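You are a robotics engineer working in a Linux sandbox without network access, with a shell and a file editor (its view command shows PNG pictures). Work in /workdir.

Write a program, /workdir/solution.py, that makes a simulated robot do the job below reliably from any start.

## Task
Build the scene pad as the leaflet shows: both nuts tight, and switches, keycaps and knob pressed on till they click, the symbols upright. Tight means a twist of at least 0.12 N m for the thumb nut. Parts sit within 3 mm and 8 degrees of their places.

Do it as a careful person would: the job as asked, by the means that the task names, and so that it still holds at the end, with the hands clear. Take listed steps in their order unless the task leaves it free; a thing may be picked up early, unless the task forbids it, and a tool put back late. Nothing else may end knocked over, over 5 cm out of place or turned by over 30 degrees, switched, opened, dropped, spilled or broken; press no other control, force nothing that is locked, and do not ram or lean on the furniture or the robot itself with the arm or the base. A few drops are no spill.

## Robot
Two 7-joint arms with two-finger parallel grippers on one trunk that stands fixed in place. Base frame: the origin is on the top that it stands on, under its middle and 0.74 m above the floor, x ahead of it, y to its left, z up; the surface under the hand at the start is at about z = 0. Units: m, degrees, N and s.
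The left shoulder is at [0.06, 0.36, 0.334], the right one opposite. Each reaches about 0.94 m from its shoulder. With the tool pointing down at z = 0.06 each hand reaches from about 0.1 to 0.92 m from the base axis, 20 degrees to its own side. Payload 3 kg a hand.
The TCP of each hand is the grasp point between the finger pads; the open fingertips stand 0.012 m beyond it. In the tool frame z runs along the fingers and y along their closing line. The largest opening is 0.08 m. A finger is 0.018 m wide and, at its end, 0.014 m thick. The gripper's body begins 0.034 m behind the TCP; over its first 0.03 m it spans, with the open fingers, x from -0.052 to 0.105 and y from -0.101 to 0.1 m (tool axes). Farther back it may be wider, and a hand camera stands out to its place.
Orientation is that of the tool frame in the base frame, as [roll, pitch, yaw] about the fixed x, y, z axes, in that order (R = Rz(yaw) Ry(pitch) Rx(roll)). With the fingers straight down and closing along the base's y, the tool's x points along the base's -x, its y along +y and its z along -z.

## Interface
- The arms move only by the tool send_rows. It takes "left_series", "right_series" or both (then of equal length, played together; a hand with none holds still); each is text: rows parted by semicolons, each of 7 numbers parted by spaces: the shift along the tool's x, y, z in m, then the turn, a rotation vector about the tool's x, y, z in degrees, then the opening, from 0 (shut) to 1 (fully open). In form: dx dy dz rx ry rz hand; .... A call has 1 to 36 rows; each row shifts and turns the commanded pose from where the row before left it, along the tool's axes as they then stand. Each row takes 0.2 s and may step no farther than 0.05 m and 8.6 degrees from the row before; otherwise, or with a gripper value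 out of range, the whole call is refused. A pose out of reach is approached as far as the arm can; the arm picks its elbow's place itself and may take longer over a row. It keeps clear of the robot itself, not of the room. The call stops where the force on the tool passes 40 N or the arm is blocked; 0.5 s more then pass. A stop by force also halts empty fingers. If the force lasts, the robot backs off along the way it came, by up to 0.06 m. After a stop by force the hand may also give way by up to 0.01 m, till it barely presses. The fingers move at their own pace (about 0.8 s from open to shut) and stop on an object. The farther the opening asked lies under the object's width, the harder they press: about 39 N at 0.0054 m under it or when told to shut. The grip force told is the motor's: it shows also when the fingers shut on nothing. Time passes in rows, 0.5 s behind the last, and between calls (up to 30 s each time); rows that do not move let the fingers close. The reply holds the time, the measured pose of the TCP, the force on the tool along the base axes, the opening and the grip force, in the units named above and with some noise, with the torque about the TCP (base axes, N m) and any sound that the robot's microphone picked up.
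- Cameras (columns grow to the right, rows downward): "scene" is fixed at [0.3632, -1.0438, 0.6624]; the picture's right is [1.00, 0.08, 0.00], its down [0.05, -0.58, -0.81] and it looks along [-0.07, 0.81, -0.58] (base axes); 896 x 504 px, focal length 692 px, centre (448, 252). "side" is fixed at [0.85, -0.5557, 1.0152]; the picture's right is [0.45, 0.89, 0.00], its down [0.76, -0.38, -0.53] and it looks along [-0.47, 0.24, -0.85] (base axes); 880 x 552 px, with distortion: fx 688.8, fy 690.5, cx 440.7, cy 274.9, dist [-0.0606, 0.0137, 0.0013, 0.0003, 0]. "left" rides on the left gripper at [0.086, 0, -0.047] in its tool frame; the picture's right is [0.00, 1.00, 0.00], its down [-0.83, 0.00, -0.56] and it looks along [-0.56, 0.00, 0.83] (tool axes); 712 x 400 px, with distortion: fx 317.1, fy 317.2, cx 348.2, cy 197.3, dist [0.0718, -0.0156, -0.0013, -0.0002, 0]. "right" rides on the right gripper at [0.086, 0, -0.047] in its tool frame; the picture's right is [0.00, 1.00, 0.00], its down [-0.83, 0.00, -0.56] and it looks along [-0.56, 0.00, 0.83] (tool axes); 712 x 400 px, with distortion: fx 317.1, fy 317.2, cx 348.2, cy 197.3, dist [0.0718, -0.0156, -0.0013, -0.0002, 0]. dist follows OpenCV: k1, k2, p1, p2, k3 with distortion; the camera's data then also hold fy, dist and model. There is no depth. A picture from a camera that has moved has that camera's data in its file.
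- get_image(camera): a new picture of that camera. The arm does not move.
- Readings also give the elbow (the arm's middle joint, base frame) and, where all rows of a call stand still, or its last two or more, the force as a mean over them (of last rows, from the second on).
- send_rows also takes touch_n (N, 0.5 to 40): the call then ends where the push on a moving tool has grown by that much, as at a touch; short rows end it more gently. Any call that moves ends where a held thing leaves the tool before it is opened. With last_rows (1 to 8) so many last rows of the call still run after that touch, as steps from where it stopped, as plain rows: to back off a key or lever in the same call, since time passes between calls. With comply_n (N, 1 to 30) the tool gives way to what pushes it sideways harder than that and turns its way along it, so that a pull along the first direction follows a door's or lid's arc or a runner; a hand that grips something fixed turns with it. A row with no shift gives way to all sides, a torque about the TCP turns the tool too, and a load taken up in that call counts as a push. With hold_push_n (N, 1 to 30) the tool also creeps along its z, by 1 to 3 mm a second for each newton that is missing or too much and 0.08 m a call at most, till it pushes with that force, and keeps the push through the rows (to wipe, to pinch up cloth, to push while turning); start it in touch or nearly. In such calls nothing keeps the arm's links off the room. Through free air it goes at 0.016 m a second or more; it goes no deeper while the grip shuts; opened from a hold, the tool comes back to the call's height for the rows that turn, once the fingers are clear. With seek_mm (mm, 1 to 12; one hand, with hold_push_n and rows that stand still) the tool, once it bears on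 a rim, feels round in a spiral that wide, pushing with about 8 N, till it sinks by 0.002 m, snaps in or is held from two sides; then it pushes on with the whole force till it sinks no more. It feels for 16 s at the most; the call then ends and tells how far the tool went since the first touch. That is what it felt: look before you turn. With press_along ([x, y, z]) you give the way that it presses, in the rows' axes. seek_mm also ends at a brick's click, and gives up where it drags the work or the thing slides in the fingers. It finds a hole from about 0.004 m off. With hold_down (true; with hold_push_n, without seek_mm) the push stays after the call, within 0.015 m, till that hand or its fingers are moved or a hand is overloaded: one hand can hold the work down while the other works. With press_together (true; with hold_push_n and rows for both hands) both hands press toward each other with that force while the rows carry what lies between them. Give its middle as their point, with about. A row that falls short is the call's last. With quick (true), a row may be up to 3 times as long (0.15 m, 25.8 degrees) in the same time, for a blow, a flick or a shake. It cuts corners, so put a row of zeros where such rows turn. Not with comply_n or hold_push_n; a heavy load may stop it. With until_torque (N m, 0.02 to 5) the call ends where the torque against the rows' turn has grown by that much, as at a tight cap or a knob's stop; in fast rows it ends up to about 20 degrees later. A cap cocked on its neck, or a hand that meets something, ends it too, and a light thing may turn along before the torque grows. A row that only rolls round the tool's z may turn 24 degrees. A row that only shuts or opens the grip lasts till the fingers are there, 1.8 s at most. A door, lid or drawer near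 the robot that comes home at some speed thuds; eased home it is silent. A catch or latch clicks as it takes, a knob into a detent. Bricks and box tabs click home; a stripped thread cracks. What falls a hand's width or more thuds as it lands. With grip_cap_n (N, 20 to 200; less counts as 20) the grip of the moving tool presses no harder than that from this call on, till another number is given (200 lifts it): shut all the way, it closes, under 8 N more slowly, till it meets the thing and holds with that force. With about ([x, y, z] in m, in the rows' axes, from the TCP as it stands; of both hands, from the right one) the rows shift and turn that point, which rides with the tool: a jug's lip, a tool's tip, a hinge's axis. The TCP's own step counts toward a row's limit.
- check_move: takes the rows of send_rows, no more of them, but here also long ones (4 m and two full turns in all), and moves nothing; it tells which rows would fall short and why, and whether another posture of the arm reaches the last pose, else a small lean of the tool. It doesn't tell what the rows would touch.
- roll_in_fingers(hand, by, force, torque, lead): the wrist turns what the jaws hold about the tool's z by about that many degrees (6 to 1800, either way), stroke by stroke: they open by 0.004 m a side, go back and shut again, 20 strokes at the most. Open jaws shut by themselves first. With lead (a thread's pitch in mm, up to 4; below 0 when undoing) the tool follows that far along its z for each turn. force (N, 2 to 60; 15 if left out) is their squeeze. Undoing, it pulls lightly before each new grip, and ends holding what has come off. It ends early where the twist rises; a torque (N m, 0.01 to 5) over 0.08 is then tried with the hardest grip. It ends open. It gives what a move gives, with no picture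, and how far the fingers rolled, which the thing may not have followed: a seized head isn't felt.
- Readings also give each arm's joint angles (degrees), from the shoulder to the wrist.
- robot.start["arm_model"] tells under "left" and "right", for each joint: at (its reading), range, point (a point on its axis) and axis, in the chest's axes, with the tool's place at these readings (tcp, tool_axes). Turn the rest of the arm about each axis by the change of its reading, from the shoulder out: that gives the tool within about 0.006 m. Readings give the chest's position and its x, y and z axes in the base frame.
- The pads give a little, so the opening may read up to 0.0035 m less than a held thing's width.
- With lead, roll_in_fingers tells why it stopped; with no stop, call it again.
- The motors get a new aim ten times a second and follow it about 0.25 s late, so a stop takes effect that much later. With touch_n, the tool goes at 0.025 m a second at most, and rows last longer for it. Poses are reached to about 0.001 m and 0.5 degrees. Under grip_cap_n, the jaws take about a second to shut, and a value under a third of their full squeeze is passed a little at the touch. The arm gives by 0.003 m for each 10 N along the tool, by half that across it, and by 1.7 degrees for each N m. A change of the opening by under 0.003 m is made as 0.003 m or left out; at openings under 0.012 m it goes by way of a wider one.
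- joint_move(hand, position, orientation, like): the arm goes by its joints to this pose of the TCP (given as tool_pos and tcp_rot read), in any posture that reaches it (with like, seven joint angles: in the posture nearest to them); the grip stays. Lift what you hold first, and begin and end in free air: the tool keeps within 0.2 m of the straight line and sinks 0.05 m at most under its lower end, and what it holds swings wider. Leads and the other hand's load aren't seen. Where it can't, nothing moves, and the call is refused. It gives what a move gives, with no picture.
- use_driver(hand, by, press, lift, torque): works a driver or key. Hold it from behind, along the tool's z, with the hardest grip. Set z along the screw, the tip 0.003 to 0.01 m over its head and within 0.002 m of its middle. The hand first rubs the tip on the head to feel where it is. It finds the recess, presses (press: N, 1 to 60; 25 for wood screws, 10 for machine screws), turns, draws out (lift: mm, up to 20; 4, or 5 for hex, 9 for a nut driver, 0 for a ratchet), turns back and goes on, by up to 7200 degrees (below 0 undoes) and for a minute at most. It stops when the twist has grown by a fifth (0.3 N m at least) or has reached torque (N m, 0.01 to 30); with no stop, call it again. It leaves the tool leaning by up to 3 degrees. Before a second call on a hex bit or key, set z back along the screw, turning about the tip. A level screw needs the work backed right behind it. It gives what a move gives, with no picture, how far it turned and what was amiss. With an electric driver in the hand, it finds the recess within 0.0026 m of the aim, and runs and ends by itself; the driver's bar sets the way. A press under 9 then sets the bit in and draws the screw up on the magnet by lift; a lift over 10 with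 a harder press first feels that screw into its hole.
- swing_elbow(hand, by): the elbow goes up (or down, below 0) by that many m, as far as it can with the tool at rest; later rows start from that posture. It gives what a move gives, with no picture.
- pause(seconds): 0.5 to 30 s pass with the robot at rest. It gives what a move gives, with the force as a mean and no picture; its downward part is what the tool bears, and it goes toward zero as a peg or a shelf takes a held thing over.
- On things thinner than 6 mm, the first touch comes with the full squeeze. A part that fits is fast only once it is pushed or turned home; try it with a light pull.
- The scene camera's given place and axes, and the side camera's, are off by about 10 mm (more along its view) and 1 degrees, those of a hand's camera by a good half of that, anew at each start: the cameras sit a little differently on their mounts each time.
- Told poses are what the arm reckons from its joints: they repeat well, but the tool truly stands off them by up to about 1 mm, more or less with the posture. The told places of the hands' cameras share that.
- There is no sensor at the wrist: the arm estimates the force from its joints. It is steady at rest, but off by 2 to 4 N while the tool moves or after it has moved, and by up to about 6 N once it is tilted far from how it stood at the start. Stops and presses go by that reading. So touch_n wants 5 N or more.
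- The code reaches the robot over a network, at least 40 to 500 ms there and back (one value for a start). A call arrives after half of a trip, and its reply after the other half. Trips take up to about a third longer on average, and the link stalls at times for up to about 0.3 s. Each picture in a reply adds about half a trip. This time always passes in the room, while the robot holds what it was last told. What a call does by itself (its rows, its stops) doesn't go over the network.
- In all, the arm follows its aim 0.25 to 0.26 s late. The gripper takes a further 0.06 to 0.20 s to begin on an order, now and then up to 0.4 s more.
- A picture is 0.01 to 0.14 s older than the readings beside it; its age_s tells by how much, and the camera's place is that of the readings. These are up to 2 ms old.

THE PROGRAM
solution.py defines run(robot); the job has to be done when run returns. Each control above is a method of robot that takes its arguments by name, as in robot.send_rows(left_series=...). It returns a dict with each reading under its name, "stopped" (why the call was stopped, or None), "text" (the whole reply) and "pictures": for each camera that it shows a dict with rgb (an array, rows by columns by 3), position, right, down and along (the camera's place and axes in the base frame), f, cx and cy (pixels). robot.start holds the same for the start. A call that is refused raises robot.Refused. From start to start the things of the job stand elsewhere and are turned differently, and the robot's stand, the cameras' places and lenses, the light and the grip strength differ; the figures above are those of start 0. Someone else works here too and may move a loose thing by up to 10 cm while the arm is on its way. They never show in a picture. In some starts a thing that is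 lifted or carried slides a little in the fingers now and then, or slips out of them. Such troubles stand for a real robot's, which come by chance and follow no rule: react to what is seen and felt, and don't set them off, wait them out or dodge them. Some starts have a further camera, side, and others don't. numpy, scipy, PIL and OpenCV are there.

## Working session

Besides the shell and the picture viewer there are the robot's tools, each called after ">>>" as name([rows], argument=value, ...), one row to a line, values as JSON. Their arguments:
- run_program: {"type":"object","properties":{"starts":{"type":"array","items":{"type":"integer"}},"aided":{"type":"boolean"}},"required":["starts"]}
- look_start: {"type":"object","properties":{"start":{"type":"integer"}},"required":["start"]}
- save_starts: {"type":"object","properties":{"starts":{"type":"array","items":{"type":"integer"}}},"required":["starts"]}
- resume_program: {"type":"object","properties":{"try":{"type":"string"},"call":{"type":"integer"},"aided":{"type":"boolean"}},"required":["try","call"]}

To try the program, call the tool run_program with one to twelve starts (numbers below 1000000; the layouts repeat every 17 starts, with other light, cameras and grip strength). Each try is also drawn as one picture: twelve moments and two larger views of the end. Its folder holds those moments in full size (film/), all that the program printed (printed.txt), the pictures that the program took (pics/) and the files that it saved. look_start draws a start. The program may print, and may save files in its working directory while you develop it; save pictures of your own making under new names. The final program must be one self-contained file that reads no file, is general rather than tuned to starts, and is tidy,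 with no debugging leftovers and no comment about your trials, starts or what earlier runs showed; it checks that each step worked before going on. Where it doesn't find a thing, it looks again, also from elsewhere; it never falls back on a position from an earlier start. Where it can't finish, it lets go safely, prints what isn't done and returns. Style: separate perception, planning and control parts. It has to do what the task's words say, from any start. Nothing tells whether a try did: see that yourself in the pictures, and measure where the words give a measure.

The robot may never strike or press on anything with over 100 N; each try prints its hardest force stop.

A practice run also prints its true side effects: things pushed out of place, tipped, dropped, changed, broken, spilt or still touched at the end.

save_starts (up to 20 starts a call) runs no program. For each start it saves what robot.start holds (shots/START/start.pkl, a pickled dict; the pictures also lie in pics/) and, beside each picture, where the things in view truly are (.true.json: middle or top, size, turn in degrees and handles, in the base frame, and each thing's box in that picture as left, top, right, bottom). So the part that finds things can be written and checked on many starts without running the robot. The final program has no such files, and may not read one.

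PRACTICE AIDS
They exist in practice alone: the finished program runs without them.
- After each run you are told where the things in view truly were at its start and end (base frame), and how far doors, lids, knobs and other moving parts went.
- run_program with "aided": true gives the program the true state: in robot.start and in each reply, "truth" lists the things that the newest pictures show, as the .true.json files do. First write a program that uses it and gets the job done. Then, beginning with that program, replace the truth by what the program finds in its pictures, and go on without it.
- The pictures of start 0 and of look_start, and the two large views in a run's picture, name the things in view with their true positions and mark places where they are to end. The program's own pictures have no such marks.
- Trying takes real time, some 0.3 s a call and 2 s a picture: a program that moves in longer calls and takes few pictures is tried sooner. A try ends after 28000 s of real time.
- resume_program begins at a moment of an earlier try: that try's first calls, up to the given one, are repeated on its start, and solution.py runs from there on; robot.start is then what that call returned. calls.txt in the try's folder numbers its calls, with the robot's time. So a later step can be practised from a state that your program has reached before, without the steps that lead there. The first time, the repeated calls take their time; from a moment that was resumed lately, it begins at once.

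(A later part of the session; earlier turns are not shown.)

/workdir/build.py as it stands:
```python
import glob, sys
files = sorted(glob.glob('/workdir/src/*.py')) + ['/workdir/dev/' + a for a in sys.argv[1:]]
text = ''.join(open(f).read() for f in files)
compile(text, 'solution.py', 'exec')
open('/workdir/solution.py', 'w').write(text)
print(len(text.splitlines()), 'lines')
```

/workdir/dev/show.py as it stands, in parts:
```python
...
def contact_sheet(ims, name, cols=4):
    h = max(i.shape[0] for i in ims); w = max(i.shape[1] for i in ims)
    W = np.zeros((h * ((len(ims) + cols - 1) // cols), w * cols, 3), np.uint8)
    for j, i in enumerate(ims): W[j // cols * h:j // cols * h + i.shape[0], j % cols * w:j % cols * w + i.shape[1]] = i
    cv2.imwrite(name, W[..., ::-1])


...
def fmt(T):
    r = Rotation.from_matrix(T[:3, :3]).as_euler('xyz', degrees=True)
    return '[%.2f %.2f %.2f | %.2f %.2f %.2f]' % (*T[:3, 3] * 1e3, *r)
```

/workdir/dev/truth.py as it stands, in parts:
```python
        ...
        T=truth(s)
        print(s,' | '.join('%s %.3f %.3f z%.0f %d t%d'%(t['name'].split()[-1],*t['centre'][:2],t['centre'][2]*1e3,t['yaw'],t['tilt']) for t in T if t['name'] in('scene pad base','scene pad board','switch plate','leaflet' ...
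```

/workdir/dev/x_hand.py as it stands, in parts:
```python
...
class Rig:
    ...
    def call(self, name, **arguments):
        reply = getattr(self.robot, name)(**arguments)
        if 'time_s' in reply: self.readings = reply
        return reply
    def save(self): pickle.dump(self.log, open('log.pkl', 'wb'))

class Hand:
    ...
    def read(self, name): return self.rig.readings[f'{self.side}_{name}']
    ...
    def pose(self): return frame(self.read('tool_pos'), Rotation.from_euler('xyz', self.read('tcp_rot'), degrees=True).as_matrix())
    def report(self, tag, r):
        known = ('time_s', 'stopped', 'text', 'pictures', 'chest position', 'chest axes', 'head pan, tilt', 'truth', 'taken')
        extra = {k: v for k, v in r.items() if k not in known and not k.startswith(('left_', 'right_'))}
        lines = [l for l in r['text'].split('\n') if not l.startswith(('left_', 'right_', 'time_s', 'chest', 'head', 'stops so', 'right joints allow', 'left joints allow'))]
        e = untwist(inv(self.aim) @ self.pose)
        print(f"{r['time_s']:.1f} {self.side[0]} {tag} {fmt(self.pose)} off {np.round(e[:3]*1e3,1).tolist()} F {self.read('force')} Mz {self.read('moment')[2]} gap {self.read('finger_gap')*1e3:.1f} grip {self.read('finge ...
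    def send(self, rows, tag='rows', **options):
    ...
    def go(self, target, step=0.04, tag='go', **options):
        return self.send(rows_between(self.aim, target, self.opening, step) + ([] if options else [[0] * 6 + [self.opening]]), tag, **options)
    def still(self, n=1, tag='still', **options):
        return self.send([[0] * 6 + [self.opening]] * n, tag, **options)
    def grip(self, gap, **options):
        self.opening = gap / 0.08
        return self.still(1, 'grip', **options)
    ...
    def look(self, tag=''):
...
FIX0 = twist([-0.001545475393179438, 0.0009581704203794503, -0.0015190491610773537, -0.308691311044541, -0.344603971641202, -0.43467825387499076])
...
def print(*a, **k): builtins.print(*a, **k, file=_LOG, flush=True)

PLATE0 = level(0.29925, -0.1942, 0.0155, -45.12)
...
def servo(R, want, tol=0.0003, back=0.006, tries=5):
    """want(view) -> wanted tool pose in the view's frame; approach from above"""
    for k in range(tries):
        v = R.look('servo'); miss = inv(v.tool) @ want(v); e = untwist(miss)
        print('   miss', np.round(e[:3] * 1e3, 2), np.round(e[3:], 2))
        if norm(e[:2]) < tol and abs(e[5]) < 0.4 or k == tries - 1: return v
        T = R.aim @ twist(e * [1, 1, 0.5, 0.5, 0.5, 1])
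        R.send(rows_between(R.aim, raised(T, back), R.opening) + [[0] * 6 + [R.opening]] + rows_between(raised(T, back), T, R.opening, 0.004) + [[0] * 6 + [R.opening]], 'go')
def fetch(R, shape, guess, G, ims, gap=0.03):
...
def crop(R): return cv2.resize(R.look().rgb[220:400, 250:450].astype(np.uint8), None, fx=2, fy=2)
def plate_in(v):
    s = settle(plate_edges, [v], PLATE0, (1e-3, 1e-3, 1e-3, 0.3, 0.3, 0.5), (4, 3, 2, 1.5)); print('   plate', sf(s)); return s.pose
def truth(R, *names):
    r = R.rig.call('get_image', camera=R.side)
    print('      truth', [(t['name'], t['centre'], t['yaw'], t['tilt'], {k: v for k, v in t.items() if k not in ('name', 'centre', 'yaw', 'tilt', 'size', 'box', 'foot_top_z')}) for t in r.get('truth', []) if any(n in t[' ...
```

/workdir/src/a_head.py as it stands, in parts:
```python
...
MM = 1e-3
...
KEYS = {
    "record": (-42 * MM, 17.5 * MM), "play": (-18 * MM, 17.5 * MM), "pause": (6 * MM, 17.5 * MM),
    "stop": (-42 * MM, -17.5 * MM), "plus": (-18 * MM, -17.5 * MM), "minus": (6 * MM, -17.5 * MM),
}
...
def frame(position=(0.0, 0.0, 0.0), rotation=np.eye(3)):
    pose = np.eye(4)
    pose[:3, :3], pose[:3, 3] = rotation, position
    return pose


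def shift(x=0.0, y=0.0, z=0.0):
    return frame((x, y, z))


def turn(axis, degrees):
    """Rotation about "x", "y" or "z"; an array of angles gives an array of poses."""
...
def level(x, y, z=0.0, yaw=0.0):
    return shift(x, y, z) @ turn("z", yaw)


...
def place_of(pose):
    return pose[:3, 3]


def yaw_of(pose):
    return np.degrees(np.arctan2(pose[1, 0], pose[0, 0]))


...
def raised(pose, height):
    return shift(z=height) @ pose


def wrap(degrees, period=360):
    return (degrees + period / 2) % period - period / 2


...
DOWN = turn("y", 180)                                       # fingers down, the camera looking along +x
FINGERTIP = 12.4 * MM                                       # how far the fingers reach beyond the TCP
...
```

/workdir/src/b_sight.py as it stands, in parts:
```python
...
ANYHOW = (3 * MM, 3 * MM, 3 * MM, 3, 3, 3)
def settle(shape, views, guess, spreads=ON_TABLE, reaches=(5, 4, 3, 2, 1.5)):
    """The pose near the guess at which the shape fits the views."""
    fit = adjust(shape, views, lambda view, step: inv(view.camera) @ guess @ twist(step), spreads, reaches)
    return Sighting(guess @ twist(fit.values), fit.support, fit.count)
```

```bash
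cd /workdir; cut -c1-300 runs/015_start0/log.txt | sed 's/off \[[^]]*\]//; s/, 0, {}//g; s/switch plate/P/; s/thumb nut/N/; s/gap 16.6//'
```

```text
297.5 r back [354.30 -235.60 40.80 | 179.30 0.60 25.80]  F [0.3, 1.4, -0.7] Mz 0.04 gap 26.3 grip 0.0 
298.6 r grip [354.30 -235.80 40.80 | 179.30 0.60 25.70]  F [-1.0, 1.0, 1.1] Mz 0.03  grip 38.7 
300.6 r turn [354.20 -236.00 40.70 | 179.30 0.60 3.70]  F [-1.4, -0.1, 0.1] Mz 0.12  grip 39.1 
       {'left_mean force': [0.68, -0.09, -0.46], 'right_mean force': [-0.62, 0.9, 0.28]} [0.19, 0.17, 0.14, 0.17]
      truth [('P', [0.296, -0.194, 0.018], -46.0), ('N', [0.354, -0.236, 0.026], 142.0)]
307.6 r turn [354.30 -236.00 40.70 | 179.20 0.20 -18.20]  F [-2.6, -0.6, 2.2] Mz 0.14  grip 39.4 
       {'left_mean force': [0.67, -0.08, -0.43], 'right_mean force': [-1.28, -0.07, -0.45]} [0.17, 0.14, 0.26, 0.22]
      truth [('P', [0.296, -0.194, 0.018], -46.0), ('N', [0.354, -0.236, 0.026], 120.0)]
314.6 r turn [354.30 -235.90 40.70 | 179.10 -0.40 -40.50]  F [0.5, -0.1, 0.3] Mz 0.15  grip 39.1 
       {'left_mean force': [0.62, -0.01, -0.67], 'right_mean force': [0.0, 0.42, 0.43]} [0.17, 0.16, 0.16, 0.14]
      truth [('P', [0.296, -0.194, 0.018], -46.0), ('N', [0.354, -0.236, 0.026], 97.0)]
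321.8 r turn [354.30 -235.90 40.70 | 179.30 -0.60 -62.30]  F [0.3, 0.5, -0.6] Mz 0.14  grip 39.2 
       {'left_mean force': [0.59, -0.01, -0.64], 'right_mean force': [0.27, 0.81, -0.42]} [0.16, 0.18, 0.17, 0.21]
      truth [('P', [0.296, -0.194, 0.018], -46.0), ('N', [0.354, -0.236, 0.026], 75.0)]
328.8 r turn [354.20 -236.00 40.60 | 179.60 -0.60 -84.20]  F [-0.3, 0.7, 0.7] Mz 0.15  grip 38.8 
       {'left_mean force': [0.56, 0.02, -0.67], 'right_mean force': [-0.28, 0.43, 0.82]} [0.14, 0.12, 0.14, 0.13]
      truth [('P', [0.296, -0.194, 0.018], -46.0), ('N', [0.354, -0.236, 0.026], 53.0)]
335.9 r turn [354.20 -235.70 40.70 | -180.00 -0.80 -106.30]  F [-1.1, 1.6, 0.4] Mz 0.27  grip 38.8 
       {'left_mean force': [0.61, -0.06, -0.7], 'right_mean force': [-0.57, 0.51, 0.88]} [0.3, 0.3, 0.22, 0.2]
      truth [('P', [0.296, -0.194, 0.018], -46.0), ('N', [0.354, -0.236, 0.026], 42.0)]
342.9 r turn [354.40 -235.80 40.70 | -179.70 -1.20 -128.10]  F [0.8, 0.0, 0.1] Mz 0.15  grip 39.2 
       {'left_mean force': [0.66, -0.06, -0.68], 'right_mean force': [0.63, 0.11, 0.27]} [0.15, 0.2, 0.26, 0.05]
      truth [('P', [0.296, -0.194, 0.018], -46.0), ('N', [0.354, -0.236, 0.026], 42.0)]
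350.0 r turn [354.30 -236.10 40.70 | -179.50 -0.50 -150.40]  F [-0.4, 0.8, 0.3] Mz 0.18  grip 39.3 
       {'left_mean force': [0.63, -0.05, -0.68], 'right_mean force': [0.36, 0.81, -0.16]} [-0.03, -0.07, 0.07, -0.05]
      truth [('P', [0.296, -0.194, 0.018], -46.0), ('N', [0.354, -0.236, 0.026], 42.0)]
356.3 r grip [354.30 -236.10 40.70 | -179.50 -0.50 -150.50]  F [-0.3, 0.9, -0.5] Mz 0.05 gap 26.3 grip 0.0 
359.0 r back [354.00 -236.40 40.60 | 179.30 0.50 25.50]  F [-0.7, 0.4, -1.2] Mz 0.18 gap 26.3 grip 0.0 
360.1 r grip [354.00 -236.30 40.60 | 179.30 0.50 25.60]  F [-1.0, 0.6, -1.4] Mz 0.08  grip 38.6 
362.0 r turn [354.10 -236.40 40.70 | 179.30 0.30 3.60]  F [-0.7, -0.6, 0.8] Mz 0.07  grip 38.8 
       {'left_mean force': [0.64, -0.12, -0.71], 'right_mean force': [-0.51, -0.05, 1.02]} [-0.26, -0.27, -0.17, -0.25]
      truth [('P', [0.296, -0.194, 0.018], -46.0), ('N', [0.354, -0.236, 0.026], 41.0)]
369.1 r turn [354.10 -236.70 41.10 | 179.10 -0.10 -18.70]  F [-0.7, -2.6, 1.5] Mz 0.09  grip 38.9 
       {'left_mean force': [0.68, -0.11, -0.71], 'right_mean force': [0.35, -1.99, 0.37]} [0.03, 0.08, 0.07, 0.03]
      truth [('P', [0.296, -0.193, 0.018], -46.0), ('N', [0.354, -0.236, 0.026], 40.0)]
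376.2 r turn [354.10 -235.70 41.10 | 179.00 -0.30 -40.10]  F [-0.8, -0.1, -1.1] Mz 0.13  grip 39.5 
       {'left_mean force': [0.68, -0.13, -0.67], 'right_mean force': [-0.88, -0.61, -1.11]} [0.09, 0.03, 0.02, 0.09]
      truth [('P', [0.296, -0.193, 0.018], -46.0), ('N', [0.354, -0.236, 0.026], 40.0)]
383.3 r turn [354.10 -235.70 41.10 | 179.30 -0.80 -62.50]  F [0.2, -0.4, 0.1] Mz -0.1  grip 38.9 
       {'left_mean force': [0.65, -0.09, -0.68], 'right_mean force': [-0.57, 0.03, -0.1]} [-0.16, -0.03, -0.07, -0.15]
      truth [('P', [0.296, -0.193, 0.018], -46.0), ('N', [0.354, -0.236, 0.026], 40.0)]
390.3 r turn [354.00 -235.60 41.20 | 179.50 -0.70 -84.50]  F [0.0, 1.5, -0.8] Mz 0.14  grip 39.1 
       {'left_mean force': [0.67, -0.07, -0.76], 'right_mean force': [-0.42, 1.1, -0.55]} [0.15, 0.12, 0.13, 0.13]
      truth [('P', [0.296, -0.193, 0.018], -46.0), ('N', [0.354, -0.236, 0.026], 40.0)]
397.4 r turn [353.80 -235.70 41.20 | 179.90 -1.00 -106.20]  F [-1.6, 1.7, 1.1] Mz 0.27  grip 38.9 
       {'left_mean force': [0.66, -0.08, -0.73], 'right_mean force': [-1.09, 1.56, 0.69]} [0.13, 0.31, 0.2, 0.21]
      truth [('P', [0.296, -0.194, 0.018], -46.0), ('N', [0.353, -0.236, 0.026], 39.0)]
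404.4 r turn [354.20 -235.90 41.20 | -180.00 -0.90 -128.30]  F [-3.2, 2.0, 0.4] Mz 0.23  grip 39.4 
       {'left_mean force': [0.64, -0.09, -0.75], 'right_mean force': [-3.44, 2.16, 0.37]} [0.32, 0.11, 0.19, 0.27]
      truth [('P', [0.296, -0.194, 0.018], -46.0), ('N', [0.354, -0.237, 0.026], 39.0)]
411.6 r turn [354.20 -236.20 41.20 | -179.50 -0.60 -150.30]  F [0.9, 1.9, 0.3] Mz -0.12  grip 39.0 
       {'left_mean force': [0.71, -0.13, -0.75], 'right_mean force': [-0.11, 1.85, 0.44]} [0.14, 0.12, -0.06, 0.07]
      truth [('P', [0.296, -0.194, 0.018], -46.0), ('N', [0.354, -0.237, 0.026], 39.0)]
417.9 r grip [354.10 -236.20 41.20 | -179.60 -0.70 -150.20]  F [0.0, 1.5, 0.2] Mz 0.08 gap 26.3 grip 0.1 
```

```bash
cd /workdir; cat > dev/x6.py <<'E'

def run(robot):
    global PLATE0
    rig = Rig(robot); R = rig.right; R.fix = FIX0; ims = []
    R.send([[0, 0, 0, 0, 0, -22, R.opening]] * 3 + [[0] * 6 + [R.opening]], 'back')
    for kw in (dict(by=360, force=30, torque=0.15), dict(by=240, force=60, torque=0.15), dict(by=240, force=60, torque=0.3)):
        print(kw)
        r = rig.call('roll_in_fingers', hand='right', lead=0.8, **kw); R.report('roll', r); R.aim = R.pose
        truth(R, 'nut', 'plate')
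    R.opening = 0.026 / 0.08
    for tq in (0.1, 0.15, 0.2, 0.3):
        R.go(level(*place_of(R.aim), 190) @ DOWN)
        for g in (0.026, 0):
            R.grip(g)
            print('until', tq, g)
            R.send([[0, 0, 0, 0, 0, 4, R.opening]] * 18, 'turn', until_torque=tq)
        truth(R, 'nut', 'plate')
        R.grip(0.026)
E
python build.py show.py x_hand.py x6.py
```

```text
678 lines
```

>>> resume_program(try="runs/014_start0", call=149, aided=true)

```text
start 0: the program ran to its end; ended at 406 s after 35 calls; force stops 0; side effects: none; picture: runs/016_start0/film.png
truly, at the start (base frame, m): scene pad board middle [0.399, -0.084, 0.012], turned -39.0 degrees; switch plate middle [0.204, 0.007, 0.015], turned -23.0 degrees; thumb nut middle [0.428, -0.256, 0.006], turned 136.0 degrees; thumb nut middle [0.505, -0.188, 0.006], turned 92.0 degrees; key switch middle [0.317, -0.329, 0.008], turned -54.0 degrees; key switch middle [0.395, -0.42, 0.008], turned 49.0 degrees; key switch middle [0.464, -0.313, 0.008], turned 138.0 degrees; key switch middle [0.433, -0.211, 0.008], turned -68.0 degrees; key switch middle [0.258, -0.416, 0.008], turned 111.0 degrees; key switch middle [0.223, -0.282, 0.008], turned 42.0 degrees; record keycap middle [0.217, -0.465, 0.005], turned -7.0 degrees; play keycap middle [0.55, -0.365, 0.005], turned 21.0 degrees; pause keycap middle [0.492, -0.407, 0.005], turned -6.0 degrees; stop keycap middle [0.399, -0.285, 0.005], turned 77.0 degrees; plus keycap middle [0.347, -0.402, 0.005], turned 143.0 degrees; minus keycap middle [0.555, -0.211, 0.005], turned 10.0 degrees
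truly, at the end (base frame, m): scene pad board middle [0.297, -0.193, 0.024], turned -47.0 degrees; switch plate middle [0.296, -0.193, 0.018], turned -46.0 degrees; thumb nut middle [0.428, -0.256, 0.006], turned 136.0 degrees; thumb nut middle [0.353, -0.236, 0.026], turned 38.0 degrees; key switch middle [0.317, -0.329, 0.008], turned -54.0 degrees; key switch middle [0.395, -0.42, 0.008], turned 49.0 degrees; key switch middle [0.464, -0.313, 0.008], turned 138.0 degrees; key switch middle [0.433, -0.211, 0.008], turned -68.0 degrees; key switch middle [0.258, -0.416, 0.008], turned 111.0 degrees; key switch middle [0.223, -0.282, 0.008], turned 42.0 degrees; record keycap middle [0.217, -0.465, 0.005], turned -7.0 degrees; play keycap middle [0.55, -0.365, 0.005], turned 21.0 degrees; pause keycap middle [0.492, -0.407, 0.005], turned -6.0 degrees; stop keycap middle [0.399, -0.285, 0.005], turned 77.0 degrees; plus keycap middle [0.347, -0.402, 0.005], turned 143.0 degrees; minus keycap middle [0.555, -0.211, 0.005], turned 10.0 degrees
```

```bash
cd /workdir; cut -c1-400 runs/016_start0/log.txt | grep -v "r grip" | sed 's/off \[[^]]*\]//; s/, 0, {}//g; s/switch plate/P/; s/thumb nut/N/; s/gap 16.6//'
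```

```text
296.3 r back [354.00 -235.80 40.70 | 179.60 -0.90 -84.20]  F [-0.7, 1.1, 0.5] Mz 0.06 gap 26.3 grip 0.0 
{'by': 360, 'force': 30, 'torque': 0.15}
311.8 r roll [353.60 -236.10 40.10 | -180.00 -1.10 -137.40]  F [0.6, 1.1, -0.1] Mz 0.16 gap 27.4 grip 0.0 fingers rolled: 109.0 / strokes: 3 / stopped: the twist at the wrist rose to the torque asked for
      truth [('P', [0.296, -0.194, 0.018], -46.0), ('N', [0.354, -0.236, 0.026], 57.0)]
{'by': 240, 'force': 60, 'torque': 0.15}
324.3 r roll [353.60 -236.10 39.90 | 180.00 -1.10 -138.20]  F [0.5, 0.0, -1.0] Mz 0.09 gap 26.3 grip 0.1 fingers rolled: 1.0 / strokes: 2 / stopped: the twist at the wrist rose to the torque asked for
      truth [('P', [0.296, -0.194, 0.018], -46.0), ('N', [0.354, -0.236, 0.026], 57.0)]
{'by': 240, 'force': 60, 'torque': 0.3}
353.7 r roll [353.40 -235.80 39.50 | -179.40 -0.70 162.60]  F [0.5, -0.5, -0.3] Mz 0.18 gap 26.6 grip 0.0 fingers rolled: 240.0 / strokes: 4
      truth [('P', [0.296, -0.193, 0.018], -46.0), ('N', [0.353, -0.236, 0.026], 38.0)]
until 0.1 0.026
360.8 r turn [353.20 -235.50 39.60 | -179.80 0.50 26.10]  F [-0.3, 0.4, -0.1] Mz -0.02 gap 26.6 grip 0.1 right hand out of reach, approached as far as the arm can: row 1 (row 1: joint 7 at its end (1 is at the shoulder); short by 0.0 m and 4.0 degrees)
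until 0.1 0
363.0 r turn [353.30 -235.60 39.60 | -179.90 0.50 25.60]  F [0.4, -0.6, 0.1] Mz -0.03  grip 39.6 right hand out of reach, approached as far as the arm can: row 1 (row 1: joint 7 at its end (1 is at the shoulder); short by 0.0 m and 4.0 degrees)
      truth [('P', [0.296, -0.193, 0.018], -46.0), ('N', [0.353, -0.236, 0.026], 39.0)]
until 0.15 0.026
375.6 r turn [352.90 -235.90 39.30 | -179.90 0.00 97.90]  F [-0.3, -0.5, -0.2] Mz 0.2 gap 26.6 grip 0.0 
until 0.15 0
377.7 r turn [352.90 -235.90 39.40 | -179.90 0.10 96.60]  F [0.0, 0.9, -0.9] Mz 0.02  grip 39.0 stopped in row 2 (right hand): the torque grew by the amount asked; the commanded pose is now the measured one
      truth [('P', [0.296, -0.193, 0.018], -46.0), ('N', [0.353, -0.236, 0.026], 38.0)]
until 0.2 0.026
384.2 r turn [352.90 -236.30 39.00 | -179.60 -0.30 25.20]  F [0.4, 0.8, 0.4] Mz -0.01 gap 25.6 grip 0.0 right hand out of reach, approached as far as the arm can: row 1 (row 1: joint 7 at its end (1 is at the shoulder); short by 0.0 m and 4.0 degrees)
until 0.2 0
386.2 r turn [353.00 -236.40 38.70 | -179.60 -0.30 25.10]  F [-0.9, 2.1, -0.2] Mz -0.06  grip 38.9 right hand out of reach, approached as far as the arm can: row 1 (row 1: joint 7 at its end (1 is at the shoulder); short by 0.0 m and 4.0 degrees)
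      truth [('P', [0.296, -0.193, 0.018], -46.0), ('N', [0.353, -0.236, 0.026], 38.0)]
until 0.3 0.026
400.0 r turn [353.10 -236.60 38.80 | -179.90 -0.10 97.10]  F [0.2, 0.3, 1.0] Mz 0.12 gap 26.6 grip 0.0 
until 0.3 0
404.1 r turn [353.10 -236.40 38.80 | 180.00 -0.10 76.50]  F [0.9, 0.6, 0.0] Mz -0.06  grip 39.0 stopped in row 6 (right hand): the torque grew by the amount asked; the commanded pose is now the measured one
      truth [('P', [0.296, -0.193, 0.018], -46.0), ('N', [0.353, -0.236, 0.026], 38.0)]
```

```bash
cd /workdir; tail -1 runs/016_start0/calls.txt; cat > dev/x6.py <<'E'

def run(robot):
    global PLATE0
    rig = Rig(robot); R = rig.right; R.fix = FIX0; ims = []
    home = R.aim @ turn('z', -40)
    def trial(tq, g):
        R.opening = 0.026 / 0.08
        R.grip(0.026); R.go(home @ turn('z', -10)); R.go(home)
        if g == 0: R.grip(0)
        a = yaw_of(R.pose)
        r = R.send([[0, 0, 0, 0, 0, 3, R.opening]] * 12, 'go', until_torque=tq)
        print('UNTIL', tq, g, 'turned %.1f' % wrap(a - yaw_of(R.pose)), bool(r['stopped']))
    for tq in (0.03, 0.05, 0.08, 0.11): trial(tq, 0.026)
    for tq in (0.2, 0.24, 0.28, 0.32, 0.4): trial(tq, 0)
    R.grip(0.026); R.go(raised(home, 0.006)); R.grip(0)
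    for k in range(7):
        R.send([[0, 0, 0.0015, 0, 0, 0, 0]] + [[0] * 7] * 3, 'push')
    ims.append(crop(R))
    R.grip(0.026); R.go(raised(home, 0.01)); R.go(home); R.still(5); R.grip(0)
    for k in range(6):
        R.send([[0, 0, -0.001, 0, 0, 0, 0]] + [[0] * 7] * 5, 'lift'); print('    mean', R.read('mean force'))
    truth(R, 'nut', 'plate')
E
python build.py show.py x_hand.py x6.py
```

```text
184 405.5 s send_rows
682 lines
```

>>> resume_program(try="runs/016_start0", call=184, aided=true)

```text
start 0: the program ran to its end; ended at 494 s after 64 calls; force stops 0; side effects: pad nut1 is still touched; picture: runs/017_start0/film.png
truly, at the start (base frame, m): scene pad board middle [0.399, -0.084, 0.012], turned -39.0 degrees; switch plate middle [0.204, 0.007, 0.015], turned -23.0 degrees; thumb nut middle [0.428, -0.256, 0.006], turned 136.0 degrees; thumb nut middle [0.505, -0.188, 0.006], turned 92.0 degrees; key switch middle [0.317, -0.329, 0.008], turned -54.0 degrees; key switch middle [0.395, -0.42, 0.008], turned 49.0 degrees; key switch middle [0.464, -0.313, 0.008], turned 138.0 degrees; key switch middle [0.433, -0.211, 0.008], turned -68.0 degrees; key switch middle [0.258, -0.416, 0.008], turned 111.0 degrees; key switch middle [0.223, -0.282, 0.008], turned 42.0 degrees; record keycap middle [0.217, -0.465, 0.005], turned -7.0 degrees; play keycap middle [0.55, -0.365, 0.005], turned 21.0 degrees; pause keycap middle [0.492, -0.407, 0.005], turned -6.0 degrees; stop keycap middle [0.399, -0.285, 0.005], turned 77.0 degrees; plus keycap middle [0.347, -0.402, 0.005], turned 143.0 degrees; minus keycap middle [0.555, -0.211, 0.005], turned 10.0 degrees
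truly, at the end (base frame, m): scene pad board middle [0.297, -0.193, 0.027], turned -46.0 degrees; switch plate middle [0.296, -0.193, 0.021], turned -46.0 degrees; thumb nut middle [0.428, -0.256, 0.006], turned 136.0 degrees; thumb nut middle [0.353, -0.236, 0.032], turned 38.0 degrees; key switch middle [0.317, -0.329, 0.008], turned -54.0 degrees; key switch middle [0.395, -0.42, 0.008], turned 49.0 degrees; key switch middle [0.464, -0.313, 0.008], turned 138.0 degrees; key switch middle [0.433, -0.211, 0.008], turned -68.0 degrees; key switch middle [0.258, -0.416, 0.008], turned 111.0 degrees; key switch middle [0.223, -0.282, 0.008], turned 42.0 degrees; record keycap middle [0.217, -0.465, 0.005], turned -7.0 degrees; play keycap middle [0.55, -0.365, 0.005], turned 21.0 degrees; pause keycap middle [0.492, -0.407, 0.005], turned -6.0 degrees; stop keycap middle [0.399, -0.285, 0.005], turned 77.0 degrees; plus keycap middle [0.347, -0.402, 0.005], turned 143.0 degrees; minus keycap middle [0.555, -0.211, 0.005], turned 10.0 degrees
```

```bash
cd /workdir; cut -c1-300 runs/017_start0/log.txt | grep -v "r grip\|r go" | sed 's/, 0, {}//g; s/switch plate/P/; s/thumb nut/N/; s/gap 16.6//'
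```

```text
UNTIL 0.03 0.026 turned 2.4 True
UNTIL 0.05 0.026 turned 8.5 True
UNTIL 0.08 0.026 turned 2.2 True
UNTIL 0.11 0.026 turned 2.9 True
UNTIL 0.2 0 turned 2.6 True
UNTIL 0.24 0 turned 2.9 True
UNTIL 0.28 0 turned 8.7 True
UNTIL 0.32 0 turned 6.9 True
UNTIL 0.4 0 turned 13.6 True
464.5 r push [353.20 -236.60 44.70 | -180.00 0.00 116.60] off [-0.4, -0.0, -1.5] F [-2.1, 0.2, 1.9] Mz 0.06 gap 4.3 grip 39.1 
466.0 r push [353.20 -236.60 44.40 | -180.00 0.00 116.60] off [-0.4, -0.0, -2.7] F [-3.4, 0.6, 8.4] Mz 0.04 gap 4.3 grip 39.0 
467.6 r push [353.20 -236.60 44.40 | -180.00 0.00 116.60] off [-0.4, -0.0, -4.2] F [-4.4, 1.1, 13.3] Mz 0.04 gap 4.3 grip 39.3 
469.1 r push [353.20 -236.60 44.40 | -180.00 0.00 116.60] off [-0.4, -0.0, -5.7] F [-4.8, 1.3, 16.5] Mz 0.04 gap 4.3 grip 38.5 
470.6 r push [353.10 -236.50 43.80 | -180.00 0.00 116.60] off [-0.3, -0.0, -6.6] F [-5.5, 1.9, 22.3] Mz 0.13 gap 4.3 grip 39.0 
472.1 r push [353.20 -236.50 43.80 | -180.00 0.00 116.60] off [-0.4, 0.0, -8.1] F [-7.3, 2.0, 28.2] Mz 0.09 gap 4.3 grip 38.9 
473.7 r push [353.20 -236.50 43.80 | -180.00 0.00 116.60] off [-0.4, 0.0, -9.6] F [-8.1, 2.8, 35.1] Mz 0.09 gap 4.3 grip 38.6 
480.3 r still [353.00 -236.40 38.70 | -180.00 0.00 116.60] off [-0.2, -0.1, -0.0] F [-1.1, 1.3, 0.7] Mz 0.13 gap 26.3 grip 0.2 
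484.1 r lift [352.90 -236.30 39.50 | 180.00 0.10 116.50] off [-0.0, -0.1, 0.2] F [-0.6, 1.5, 1.1] Mz 0.14  grip 39.1 
    mean [-0.68, 1.17, 0.46]
486.0 r lift [352.90 -236.30 40.20 | -179.90 0.00 116.60] off [-0.0, -0.1, 0.5] F [-0.5, 1.5, 0.9] Mz 0.02  grip 39.1 
    mean [-0.63, 1.45, 0.28]
487.9 r lift [352.70 -236.30 41.40 | -179.90 0.00 116.60] off [0.0, -0.3, 0.3] F [-0.2, 1.3, -3.5] Mz 0.07  grip 39.1 
    mean [-0.25, 1.22, -3.96]
489.8 r lift [352.60 -236.20 42.20 | -179.90 0.00 116.60] off [0.2, -0.4, 0.5] F [0.7, 1.1, -4.2] Mz 0.03  grip 39.3 
    mean [0.59, 1.03, -3.65]
491.8 r lift [352.60 -236.30 43.00 | -179.90 0.00 116.60] off [0.1, -0.4, 0.7] F [0.3, 1.3, -4.4] Mz 0.05  grip 39.5 
    mean [0.25, 1.53, -4.7]
493.7 r lift [353.10 -235.90 44.30 | -179.90 0.00 116.60] off [0.2, 0.2, 0.4] F [0.9, 1.3, -5.2] Mz -0.09  grip 39.0 
    mean [0.44, 1.38, -5.21]
      truth [('P', [0.296, -0.193, 0.021], -46.0, 2, {}), ('N', [0.353, -0.236, 0.032], 38.0, 2, {})]
```

```bash
cd /workdir; cat >> dev/x_hand.py <<'E'
def insert(R, held, at, ims, top=0.017, steps=12):
    global PLATE0
    R.go(raised(PLATE0 @ at @ inv(held), 0.035)); R.go(raised(PLATE0 @ at @ inv(held), top), 0.005)
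    v = servo(R, lambda v: raised(plate_in(v) @ at @ inv(held), top), tol=0.0004); ims.append(crop(R))
    def z(): print('      part at', fmt(inv(PLATE0 @ at) @ R.pose @ held))
    R.go(raised(R.aim, -top - 0.002), 0.001, touch_n=5); z(); ims.append(crop(R))
    for k in range(steps):
        r = R.send([[0, 0, 0.001, 0, 0, 0, 0]] + [[0] * 7] * 2, 'push')
        if 'click' in r['text']: break
    z(); ims.append(crop(R))
E
cat > dev/x7.py <<'E'

def run(robot):
    global PLATE0
    rig = Rig(robot); R = rig.right; R.fix = FIX0; ims = []
    PLATE0 = level(0.2957, -0.1932, 0.0155, -46.4)
    R.go(raised(R.aim, 0.05))
    R.go(level(0.3, -0.25, 0.08, -46) @ DOWN)
    PLATE0 = settle(plate_edges, [R.look()], PLATE0, ANYHOW, (10, 6, 4, 3, 2)).pose; print(fmt(PLATE0))
    G = shift(z=FINGERTIP + 6.5 * MM) @ DOWN
    held = fetch(R, switch_edges, level(0.317, -0.329, 0, -54), G, ims)
    held = frame(place_of(held), inv(G)[:3, :3]); print(fmt(held))
    insert(R, held, shift(*KEYS['stop'], 0), ims)
    R.grip(0.022); R.go(raised(R.aim, 0.03), 0.01); ims.append(crop(R)); truth(R, 'switch')
    G = shift(z=FINGERTIP + 3 * MM) @ DOWN
    held = fetch(R, partial(cap_edges, 'pause'), level(0.492, -0.407, 0, -6), G, ims)
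    held = frame(place_of(held), inv(G)[:3, :3]); print(fmt(held))
    insert(R, held, shift(*KEYS['stop'], 0.0115), ims, 0.012, 14)
    R.grip(0.024); R.go(raised(R.aim, 0.03), 0.01); ims.append(crop(R)); truth(R, 'switch', 'cap')
    contact_sheet(ims, 'x.png', 5)
    rig.save()
E
python build.py show.py x_hand.py x7.py
```

```text
690 lines
```

>>> resume_program(try="runs/016_start0", call=184, aided=true)

```text
start 0: the program ran to its end; ended at 512 s after 87 calls; force stops 2, the hardest at 42 N; side effects: none; picture: runs/018_start0/film.png
truly, at the start (base frame, m): scene pad board middle [0.399, -0.084, 0.012], turned -39.0 degrees; switch plate middle [0.204, 0.007, 0.015], turned -23.0 degrees; thumb nut middle [0.428, -0.256, 0.006], turned 136.0 degrees; thumb nut middle [0.505, -0.188, 0.006], turned 92.0 degrees; key switch middle [0.317, -0.329, 0.008], turned -54.0 degrees; key switch middle [0.395, -0.42, 0.008], turned 49.0 degrees; key switch middle [0.464, -0.313, 0.008], turned 138.0 degrees; key switch middle [0.433, -0.211, 0.008], turned -68.0 degrees; key switch middle [0.258, -0.416, 0.008], turned 111.0 degrees; key switch middle [0.223, -0.282, 0.008], turned 42.0 degrees; record keycap middle [0.217, -0.465, 0.005], turned -7.0 degrees; play keycap middle [0.55, -0.365, 0.005], turned 21.0 degrees; pause keycap middle [0.492, -0.407, 0.005], turned -6.0 degrees; stop keycap middle [0.399, -0.285, 0.005], turned 77.0 degrees; plus keycap middle [0.347, -0.402, 0.005], turned 143.0 degrees; minus keycap middle [0.555, -0.211, 0.005], turned 10.0 degrees
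truly, at the end (base frame, m): scene pad board middle [0.297, -0.193, 0.024], turned -46.0 degrees; switch plate middle [0.296, -0.193, 0.018], turned -46.0 degrees; thumb nut middle [0.428, -0.256, 0.006], turned 136.0 degrees; thumb nut middle [0.353, -0.236, 0.026], turned 38.0 degrees; key switch middle [0.254, -0.175, 0.023], turned -46.0 degrees; key switch middle [0.395, -0.42, 0.008], turned 49.0 degrees; key switch middle [0.464, -0.313, 0.008], turned 138.0 degrees; key switch middle [0.433, -0.211, 0.008], turned -68.0 degrees; key switch middle [0.258, -0.416, 0.008], turned 111.0 degrees; key switch middle [0.223, -0.282, 0.008], turned 42.0 degrees; record keycap middle [0.217, -0.465, 0.005], turned -7.0 degrees; play keycap middle [0.55, -0.365, 0.005], turned 21.0 degrees; pause keycap middle [0.494, -0.401, 0.005], turned -7.0 degrees; stop keycap middle [0.399, -0.285, 0.005], turned 77.0 degrees; plus keycap middle [0.347, -0.402, 0.005], turned 143.0 degrees; minus keycap middle [0.555, -0.211, 0.005], turned 10.0 degrees
```

```bash
cd /workdir; cut -c1-300 runs/018_start0/log.txt | grep -v "miss\|   plate" | sed 's/, 0, {}//g; s/switch plate/P/; s/thumb nut/N/; s/ Mz [-0-9.]*//; s/ | [^]]*\] off/] off/'
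```

```text
[295.85 -193.34 15.31 | 0.11 0.18 -46.72]
part [315.88 -329.09 0.22 | -0.01 0.02 -55.27] 0.63/102
   alone [315.95 -328.98 0.05 | -0.01 0.01 -55.63] 0.55/51
   alone [316.92 -330.15 -1.26 | -0.01 0.03 -56.19] 0.65/51
430.9 r grip [317.60 -328.60 22.60] off [-0.3, -0.1, -2.7] F [0.0, 0.8, 11.5] gap 11.5 grip 38.9 
expected [1.11 -0.83 22.14 | -179.89 -0.26 179.72]
held [1.41 -0.83 22.18 | -179.89 -0.26 -179.40] (np.float64(0.41935483870967744), 31)
held [1.59 -0.85 22.35 | -179.88 -0.26 177.35] (np.float64(0.875), 16)
[1.11 -0.85 22.14 | 180.00 0.00 180.00]
440.7 r go [255.10 -175.20 43.70] off [0.3, -0.5, -8.2] F [0.4, 0.2, 1.2] gap 2.9 grip 39.1 stopped in row 13 (right hand): the force on the tool changed by as much as was asked
      part at [-0.35 -0.42 6.15 | 0.29 0.02 -0.08]
442.3 r push [255.00 -175.20 43.60] off [0.1, -0.1, -0.9] F [-0.7, -0.1, 4.3] gap 2.9 grip 39.2 
443.6 r push [254.80 -175.40 43.40] off [0.1, -0.4, -1.7] F [-1.7, -0.3, 8.2] gap 2.9 grip 39.0 
445.0 r push [255.20 -175.40 41.10] off [-0.2, -0.1, -0.4] F [-3.3, -0.5, 5.4] gap 2.9 grip 38.6 
446.3 r push [255.20 -175.40 41.10] off [-0.2, -0.1, -1.4] F [-3.2, -0.3, 5.1] gap 2.9 grip 39.2 
447.6 r push [255.10 -175.40 41.00] off [-0.2, -0.2, -2.3] F [-1.1, 0.1, 9.1] gap 2.9 grip 38.9 
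448.9 r push [255.10 -175.40 40.90] off [-0.2, -0.2, -3.2] F [-1.7, 0.2, 13.2] gap 2.9 grip 38.8 
450.2 r push [255.10 -175.40 40.80] off [-0.2, -0.2, -4.1] F [-2.6, 0.2, 16.8] gap 2.9 grip 38.9 
451.5 r push [254.70 -175.40 40.00] off [0.1, -0.5, -4.3] F [-6.4, 0.3, 18.1] gap 2.9 grip 39.2 heard: snap
452.9 r push [254.70 -175.40 39.90] off [0.1, -0.5, -5.2] F [-7.1, 0.5, 22.1] gap 2.9 grip 38.5 
454.2 r push [254.70 -175.40 39.90] off [0.1, -0.5, -6.2] F [-7.7, 0.9, 26.0] gap 2.9 grip 39.2 
455.5 r push [254.80 -175.50 39.70] off [-0.0, -0.5, -7.0] F [-7.8, 0.6, 29.1] gap 2.9 grip 38.7 
456.8 r push [254.80 -175.50 39.60] off [-0.0, -0.5, -7.9] F [-8.9, 1.0, 34.0] gap 2.9 grip 39.1 
      part at [-0.40 -0.97 2.06 | -0.01 0.22 0.02]
458.4 r grip [254.70 -175.70 40.00] off [-0.1, -0.7, -8.3] F [0.4, 0.8, 1.4] gap 4.0 grip 1.7 stopped in row 1 (right hand): the force on the tool passed its limit at 40 N (the readings are from after the stop); the commanded pose is now the measured one
      truth [('P', [0.296, -0.193, 0.018], -46.0), ('key switch', [0.254, -0.175, 0.023], -46.0)]
part [491.09 -407.54 0.45 | 0.00 0.03 -6.78] 0.85/172
   alone [491.03 -408.10 1.01 | -0.00 0.05 -6.35] 0.90/86
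   alone [491.11 -407.42 0.43 | -0.03 0.03 -7.97] 0.92/84
479.0 r grip [492.90 -407.10 20.10] off [-0.9, 0.1, -3.8] F [0.3, 1.6, 12.9] gap 14.4 grip 38.6 
expected [1.24 0.06 20.03 | -179.79 -0.28 179.72]
held [0.55 0.36 20.17 | -179.80 -0.27 -178.94] (np.float64(0.8448275862068966), 58)
480.3 r go [491.40 -407.40 46.70] off [0.5, -0.2, 29.6] F [-0.5, 0.0, -1.0] gap 0.0 grip 29.9 stopped in row 2 (right hand): the held thing left the tool; the commanded pose is now the measured one
held [1.24 0.06 20.03 | -179.79 -0.28 179.72] (np.float64(0.0), 22)
[1.24 0.06 20.03 | 180.00 0.00 180.00]
489.4 r go [255.20 -175.70 45.00] off [0.0, 0.1, -0.1] F [-0.3, 0.4, 0.2] gap 0.0 grip 30.3 
      part at [0.06 0.11 -1.94 | -0.01 -0.28 0.13]
491.0 r push [255.30 -175.50 44.00] off [0.1, 0.3, -0.1] F [0.1, 0.0, 0.5] gap 0.0 grip 30.6 
492.3 r push [255.10 -175.70 43.20] off [0.1, 0.0, -0.3] F [-0.5, 1.1, 1.2] gap 0.0 grip 30.8 
493.6 r push [255.10 -175.70 43.10] off [0.1, 0.0, -1.2] F [-0.9, 1.3, 4.2] gap 0.0 grip 30.1 
494.9 r push [255.20 -175.70 43.10] off [0.0, 0.1, -2.2] F [-1.8, 1.2, 8.1] gap 0.0 grip 30.5 
496.3 r push [255.20 -175.70 43.00] off [0.0, 0.1, -3.1] F [-2.5, 1.2, 11.9] gap 0.0 grip 29.8 
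497.6 r push [255.20 -175.70 42.90] off [0.0, 0.1, -4.0] F [-3.4, 1.2, 16.1] gap 0.0 grip 30.8 
498.9 r push [255.30 -175.70 42.90] off [-0.0, 0.2, -5.0] F [-3.9, 1.2, 20.0] gap 0.0 grip 30.1 
500.2 r push [255.30 -175.70 42.80] off [-0.0, 0.2, -5.9] F [-4.7, 1.5, 23.8] gap 0.0 grip 29.6 
501.6 r push [255.30 -175.80 42.80] off [-0.1, 0.1, -6.9] F [-5.3, 1.6, 27.9] gap 0.0 grip 29.6 
502.9 r push [255.30 -175.80 42.80] off [-0.1, 0.1, -7.9] F [-5.4, 1.6, 28.1] gap 0.0 grip 30.9 
504.2 r push [255.30 -175.80 42.70] off [-0.1, 0.1, -8.8] F [-6.0, 1.9, 32.0] gap 0.0 grip 30.2 
505.5 r push [255.30 -175.80 42.70] off [-0.1, 0.1, -9.8] F [-6.6, 1.9, 36.4] gap 0.0 grip 30.5 
506.5 r push [255.30 -175.70 43.20] off [-0.0, 0.2, -11.3] F [0.0, 0.2, 3.2] gap 0.0 grip 29.8 stopped in row 2 (right hand): the force on the tool passed its limit at 42 N (the readings are from after the stop); the commanded pose is now the measured one
507.8 r push [255.30 -175.70 43.10] off [-0.0, -0.0, -0.9] F [-0.8, 0.3, 5.3] gap 0.0 grip 29.9 
      part at [0.10 0.18 -3.84 | -0.01 -0.18 0.02]
509.8 r grip [255.30 -175.70 43.10] off [-0.0, -0.0, -0.9] F [0.2, 0.4, -0.3] gap 24.1 grip 0.0 
      truth [('P', [0.296, -0.193, 0.018], -46.0), ('key switch', [0.254, -0.175, 0.023], -46.0)]
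```

View /workdir/runs/018_start0/x.png

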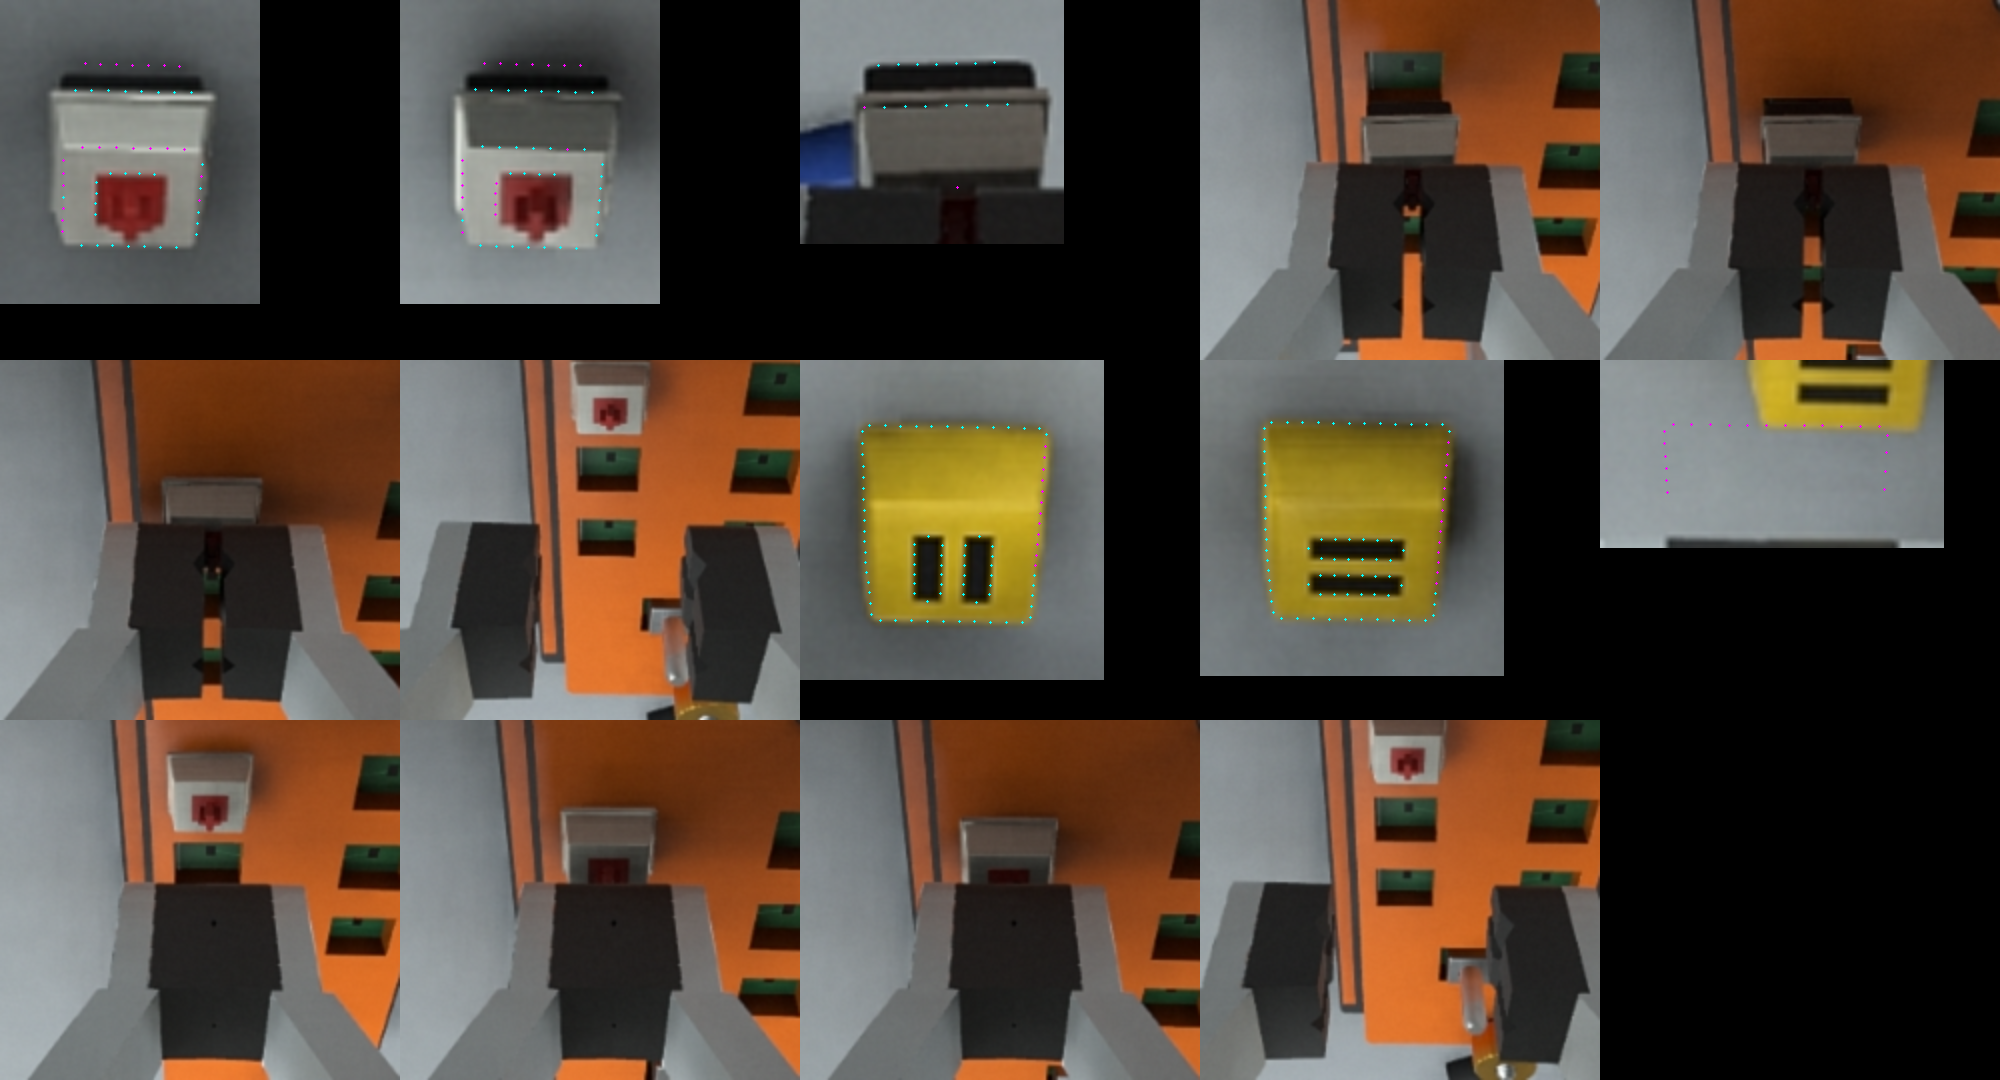

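```bash
cd /workdir; cat > dev/x8.py <<'E'

def run(robot):
    rig = Rig(robot); R = rig.right; R.fix = FIX0; ims = []
    R.go(raised(R.aim, 0.05))
    def trials(shape, guess, cases):
        R.opening = 0.03 / 0.08
        R.go(raised(R.aim, max(0, 0.07 - R.aim[2, 3])))
        R.go(guess @ shift(z=0.045) @ DOWN); s = settle(shape, [R.look()], guess, reaches=(8, 5, 3, 2))
        R.go(s.pose @ shift(z=0.02) @ DOWN)
        R.go(raised(R.aim, -0.012), 0.001, touch_n=5); z0 = R.pose[2, 3]; print('table', z0)
        for h, cap in cases:
            R.go(raised(R.aim, 0.02)); s = settle(shape, [R.look()], s.pose, reaches=(8, 5, 3, 2)); 
            R.go(level(*place_of(s.pose)[:2], z0 + h * MM, yaw_of(s.pose)) @ DOWN, 0.005)
            a = R.pose[2, 3]
            R.opening = 0; R.still(6, 'go', grip_cap_n=cap) if 0 else R.send([[0] * 7] * 7, 'grip', grip_cap_n=cap)
            b = R.pose[2, 3]; g0 = R.read('finger_gap'); f = R.read('force')[2]
            R.go(raised(R.aim, 0.004), 0.002); g1 = R.read('finger_gap'); rig.call('pause', seconds=5); g2 = R.read('finger_gap')
            print('CASE tip %.1f cap %d: rose %.1f F %.1f gaps' % ((a - z0) * 1e3, cap, (b - a) * 1e3, f), g0, g1, g2, R.read('finger_force'))
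            ims.append(crop(R))
            R.go(raised(R.aim, -0.0035), 0.002); R.grip(0.03)
    trials(partial(cap_edges, 'pause'), level(0.492, -0.407, 0, -6), [(0.2, 200), (0.2, 20), (1.2, 200), (1.2, 20), (2.2, 200), (2.2, 20), (3.2, 20)])
    trials(switch_edges, level(0.317, -0.329, 0, -54), [(1, 200), (3, 200), (4, 200), (4, 20), (5, 20), (6.5, 20)])
    contact_sheet(ims, 'x.png', 5)
    rig.save()
E
python build.py show.py x_hand.py x8.py
```

```text
694 lines
```

>>> resume_program(try="runs/016_start0", call=184)

```text
start 0: the program ran to its end; ended at 628 s after 128 calls; force stops 1, the hardest at 40 N; side effects: none; picture: runs/019_start0/film.png
truly, at the start (base frame, m): scene pad board middle [0.399, -0.084, 0.012], turned -39.0 degrees; switch plate middle [0.204, 0.007, 0.015], turned -23.0 degrees; thumb nut middle [0.428, -0.256, 0.006], turned 136.0 degrees; thumb nut middle [0.505, -0.188, 0.006], turned 92.0 degrees; key switch middle [0.317, -0.329, 0.008], turned -54.0 degrees; key switch middle [0.395, -0.42, 0.008], turned 49.0 degrees; key switch middle [0.464, -0.313, 0.008], turned 138.0 degrees; key switch middle [0.433, -0.211, 0.008], turned -68.0 degrees; key switch middle [0.258, -0.416, 0.008], turned 111.0 degrees; key switch middle [0.223, -0.282, 0.008], turned 42.0 degrees; record keycap middle [0.217, -0.465, 0.005], turned -7.0 degrees; play keycap middle [0.55, -0.365, 0.005], turned 21.0 degrees; pause keycap middle [0.492, -0.407, 0.005], turned -6.0 degrees; stop keycap middle [0.399, -0.285, 0.005], turned 77.0 degrees; plus keycap middle [0.347, -0.402, 0.005], turned 143.0 degrees; minus keycap middle [0.555, -0.211, 0.005], turned 10.0 degrees
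truly, at the end (base frame, m): scene pad board middle [0.297, -0.193, 0.024], turned -47.0 degrees; switch plate middle [0.296, -0.193, 0.018], turned -46.0 degrees; thumb nut middle [0.428, -0.256, 0.006], turned 136.0 degrees; key switch middle [0.309, -0.334, 0.008], turned -56.0 degrees; key switch middle [0.395, -0.42, 0.008], turned 49.0 degrees; key switch middle [0.464, -0.313, 0.008], turned 138.0 degrees; key switch middle [0.433, -0.211, 0.008], turned -68.0 degrees; key switch middle [0.258, -0.416, 0.008], turned 111.0 degrees; key switch middle [0.223, -0.282, 0.008], turned 42.0 degrees; record keycap middle [0.217, -0.465, 0.005], turned -7.0 degrees; play keycap middle [0.55, -0.365, 0.005], turned 21.0 degrees; pause keycap middle [0.491, -0.411, 0.005], turned -21.0 degrees; stop keycap middle [0.399, -0.285, 0.005], turned 77.0 degrees; plus keycap middle [0.347, -0.402, 0.005], turned 143.0 degrees; minus keycap middle [0.555, -0.211, 0.005], turned 10.0 degrees; volume knob middle [0.272, -0.502, 0.008], turned 159.0 degrees
```

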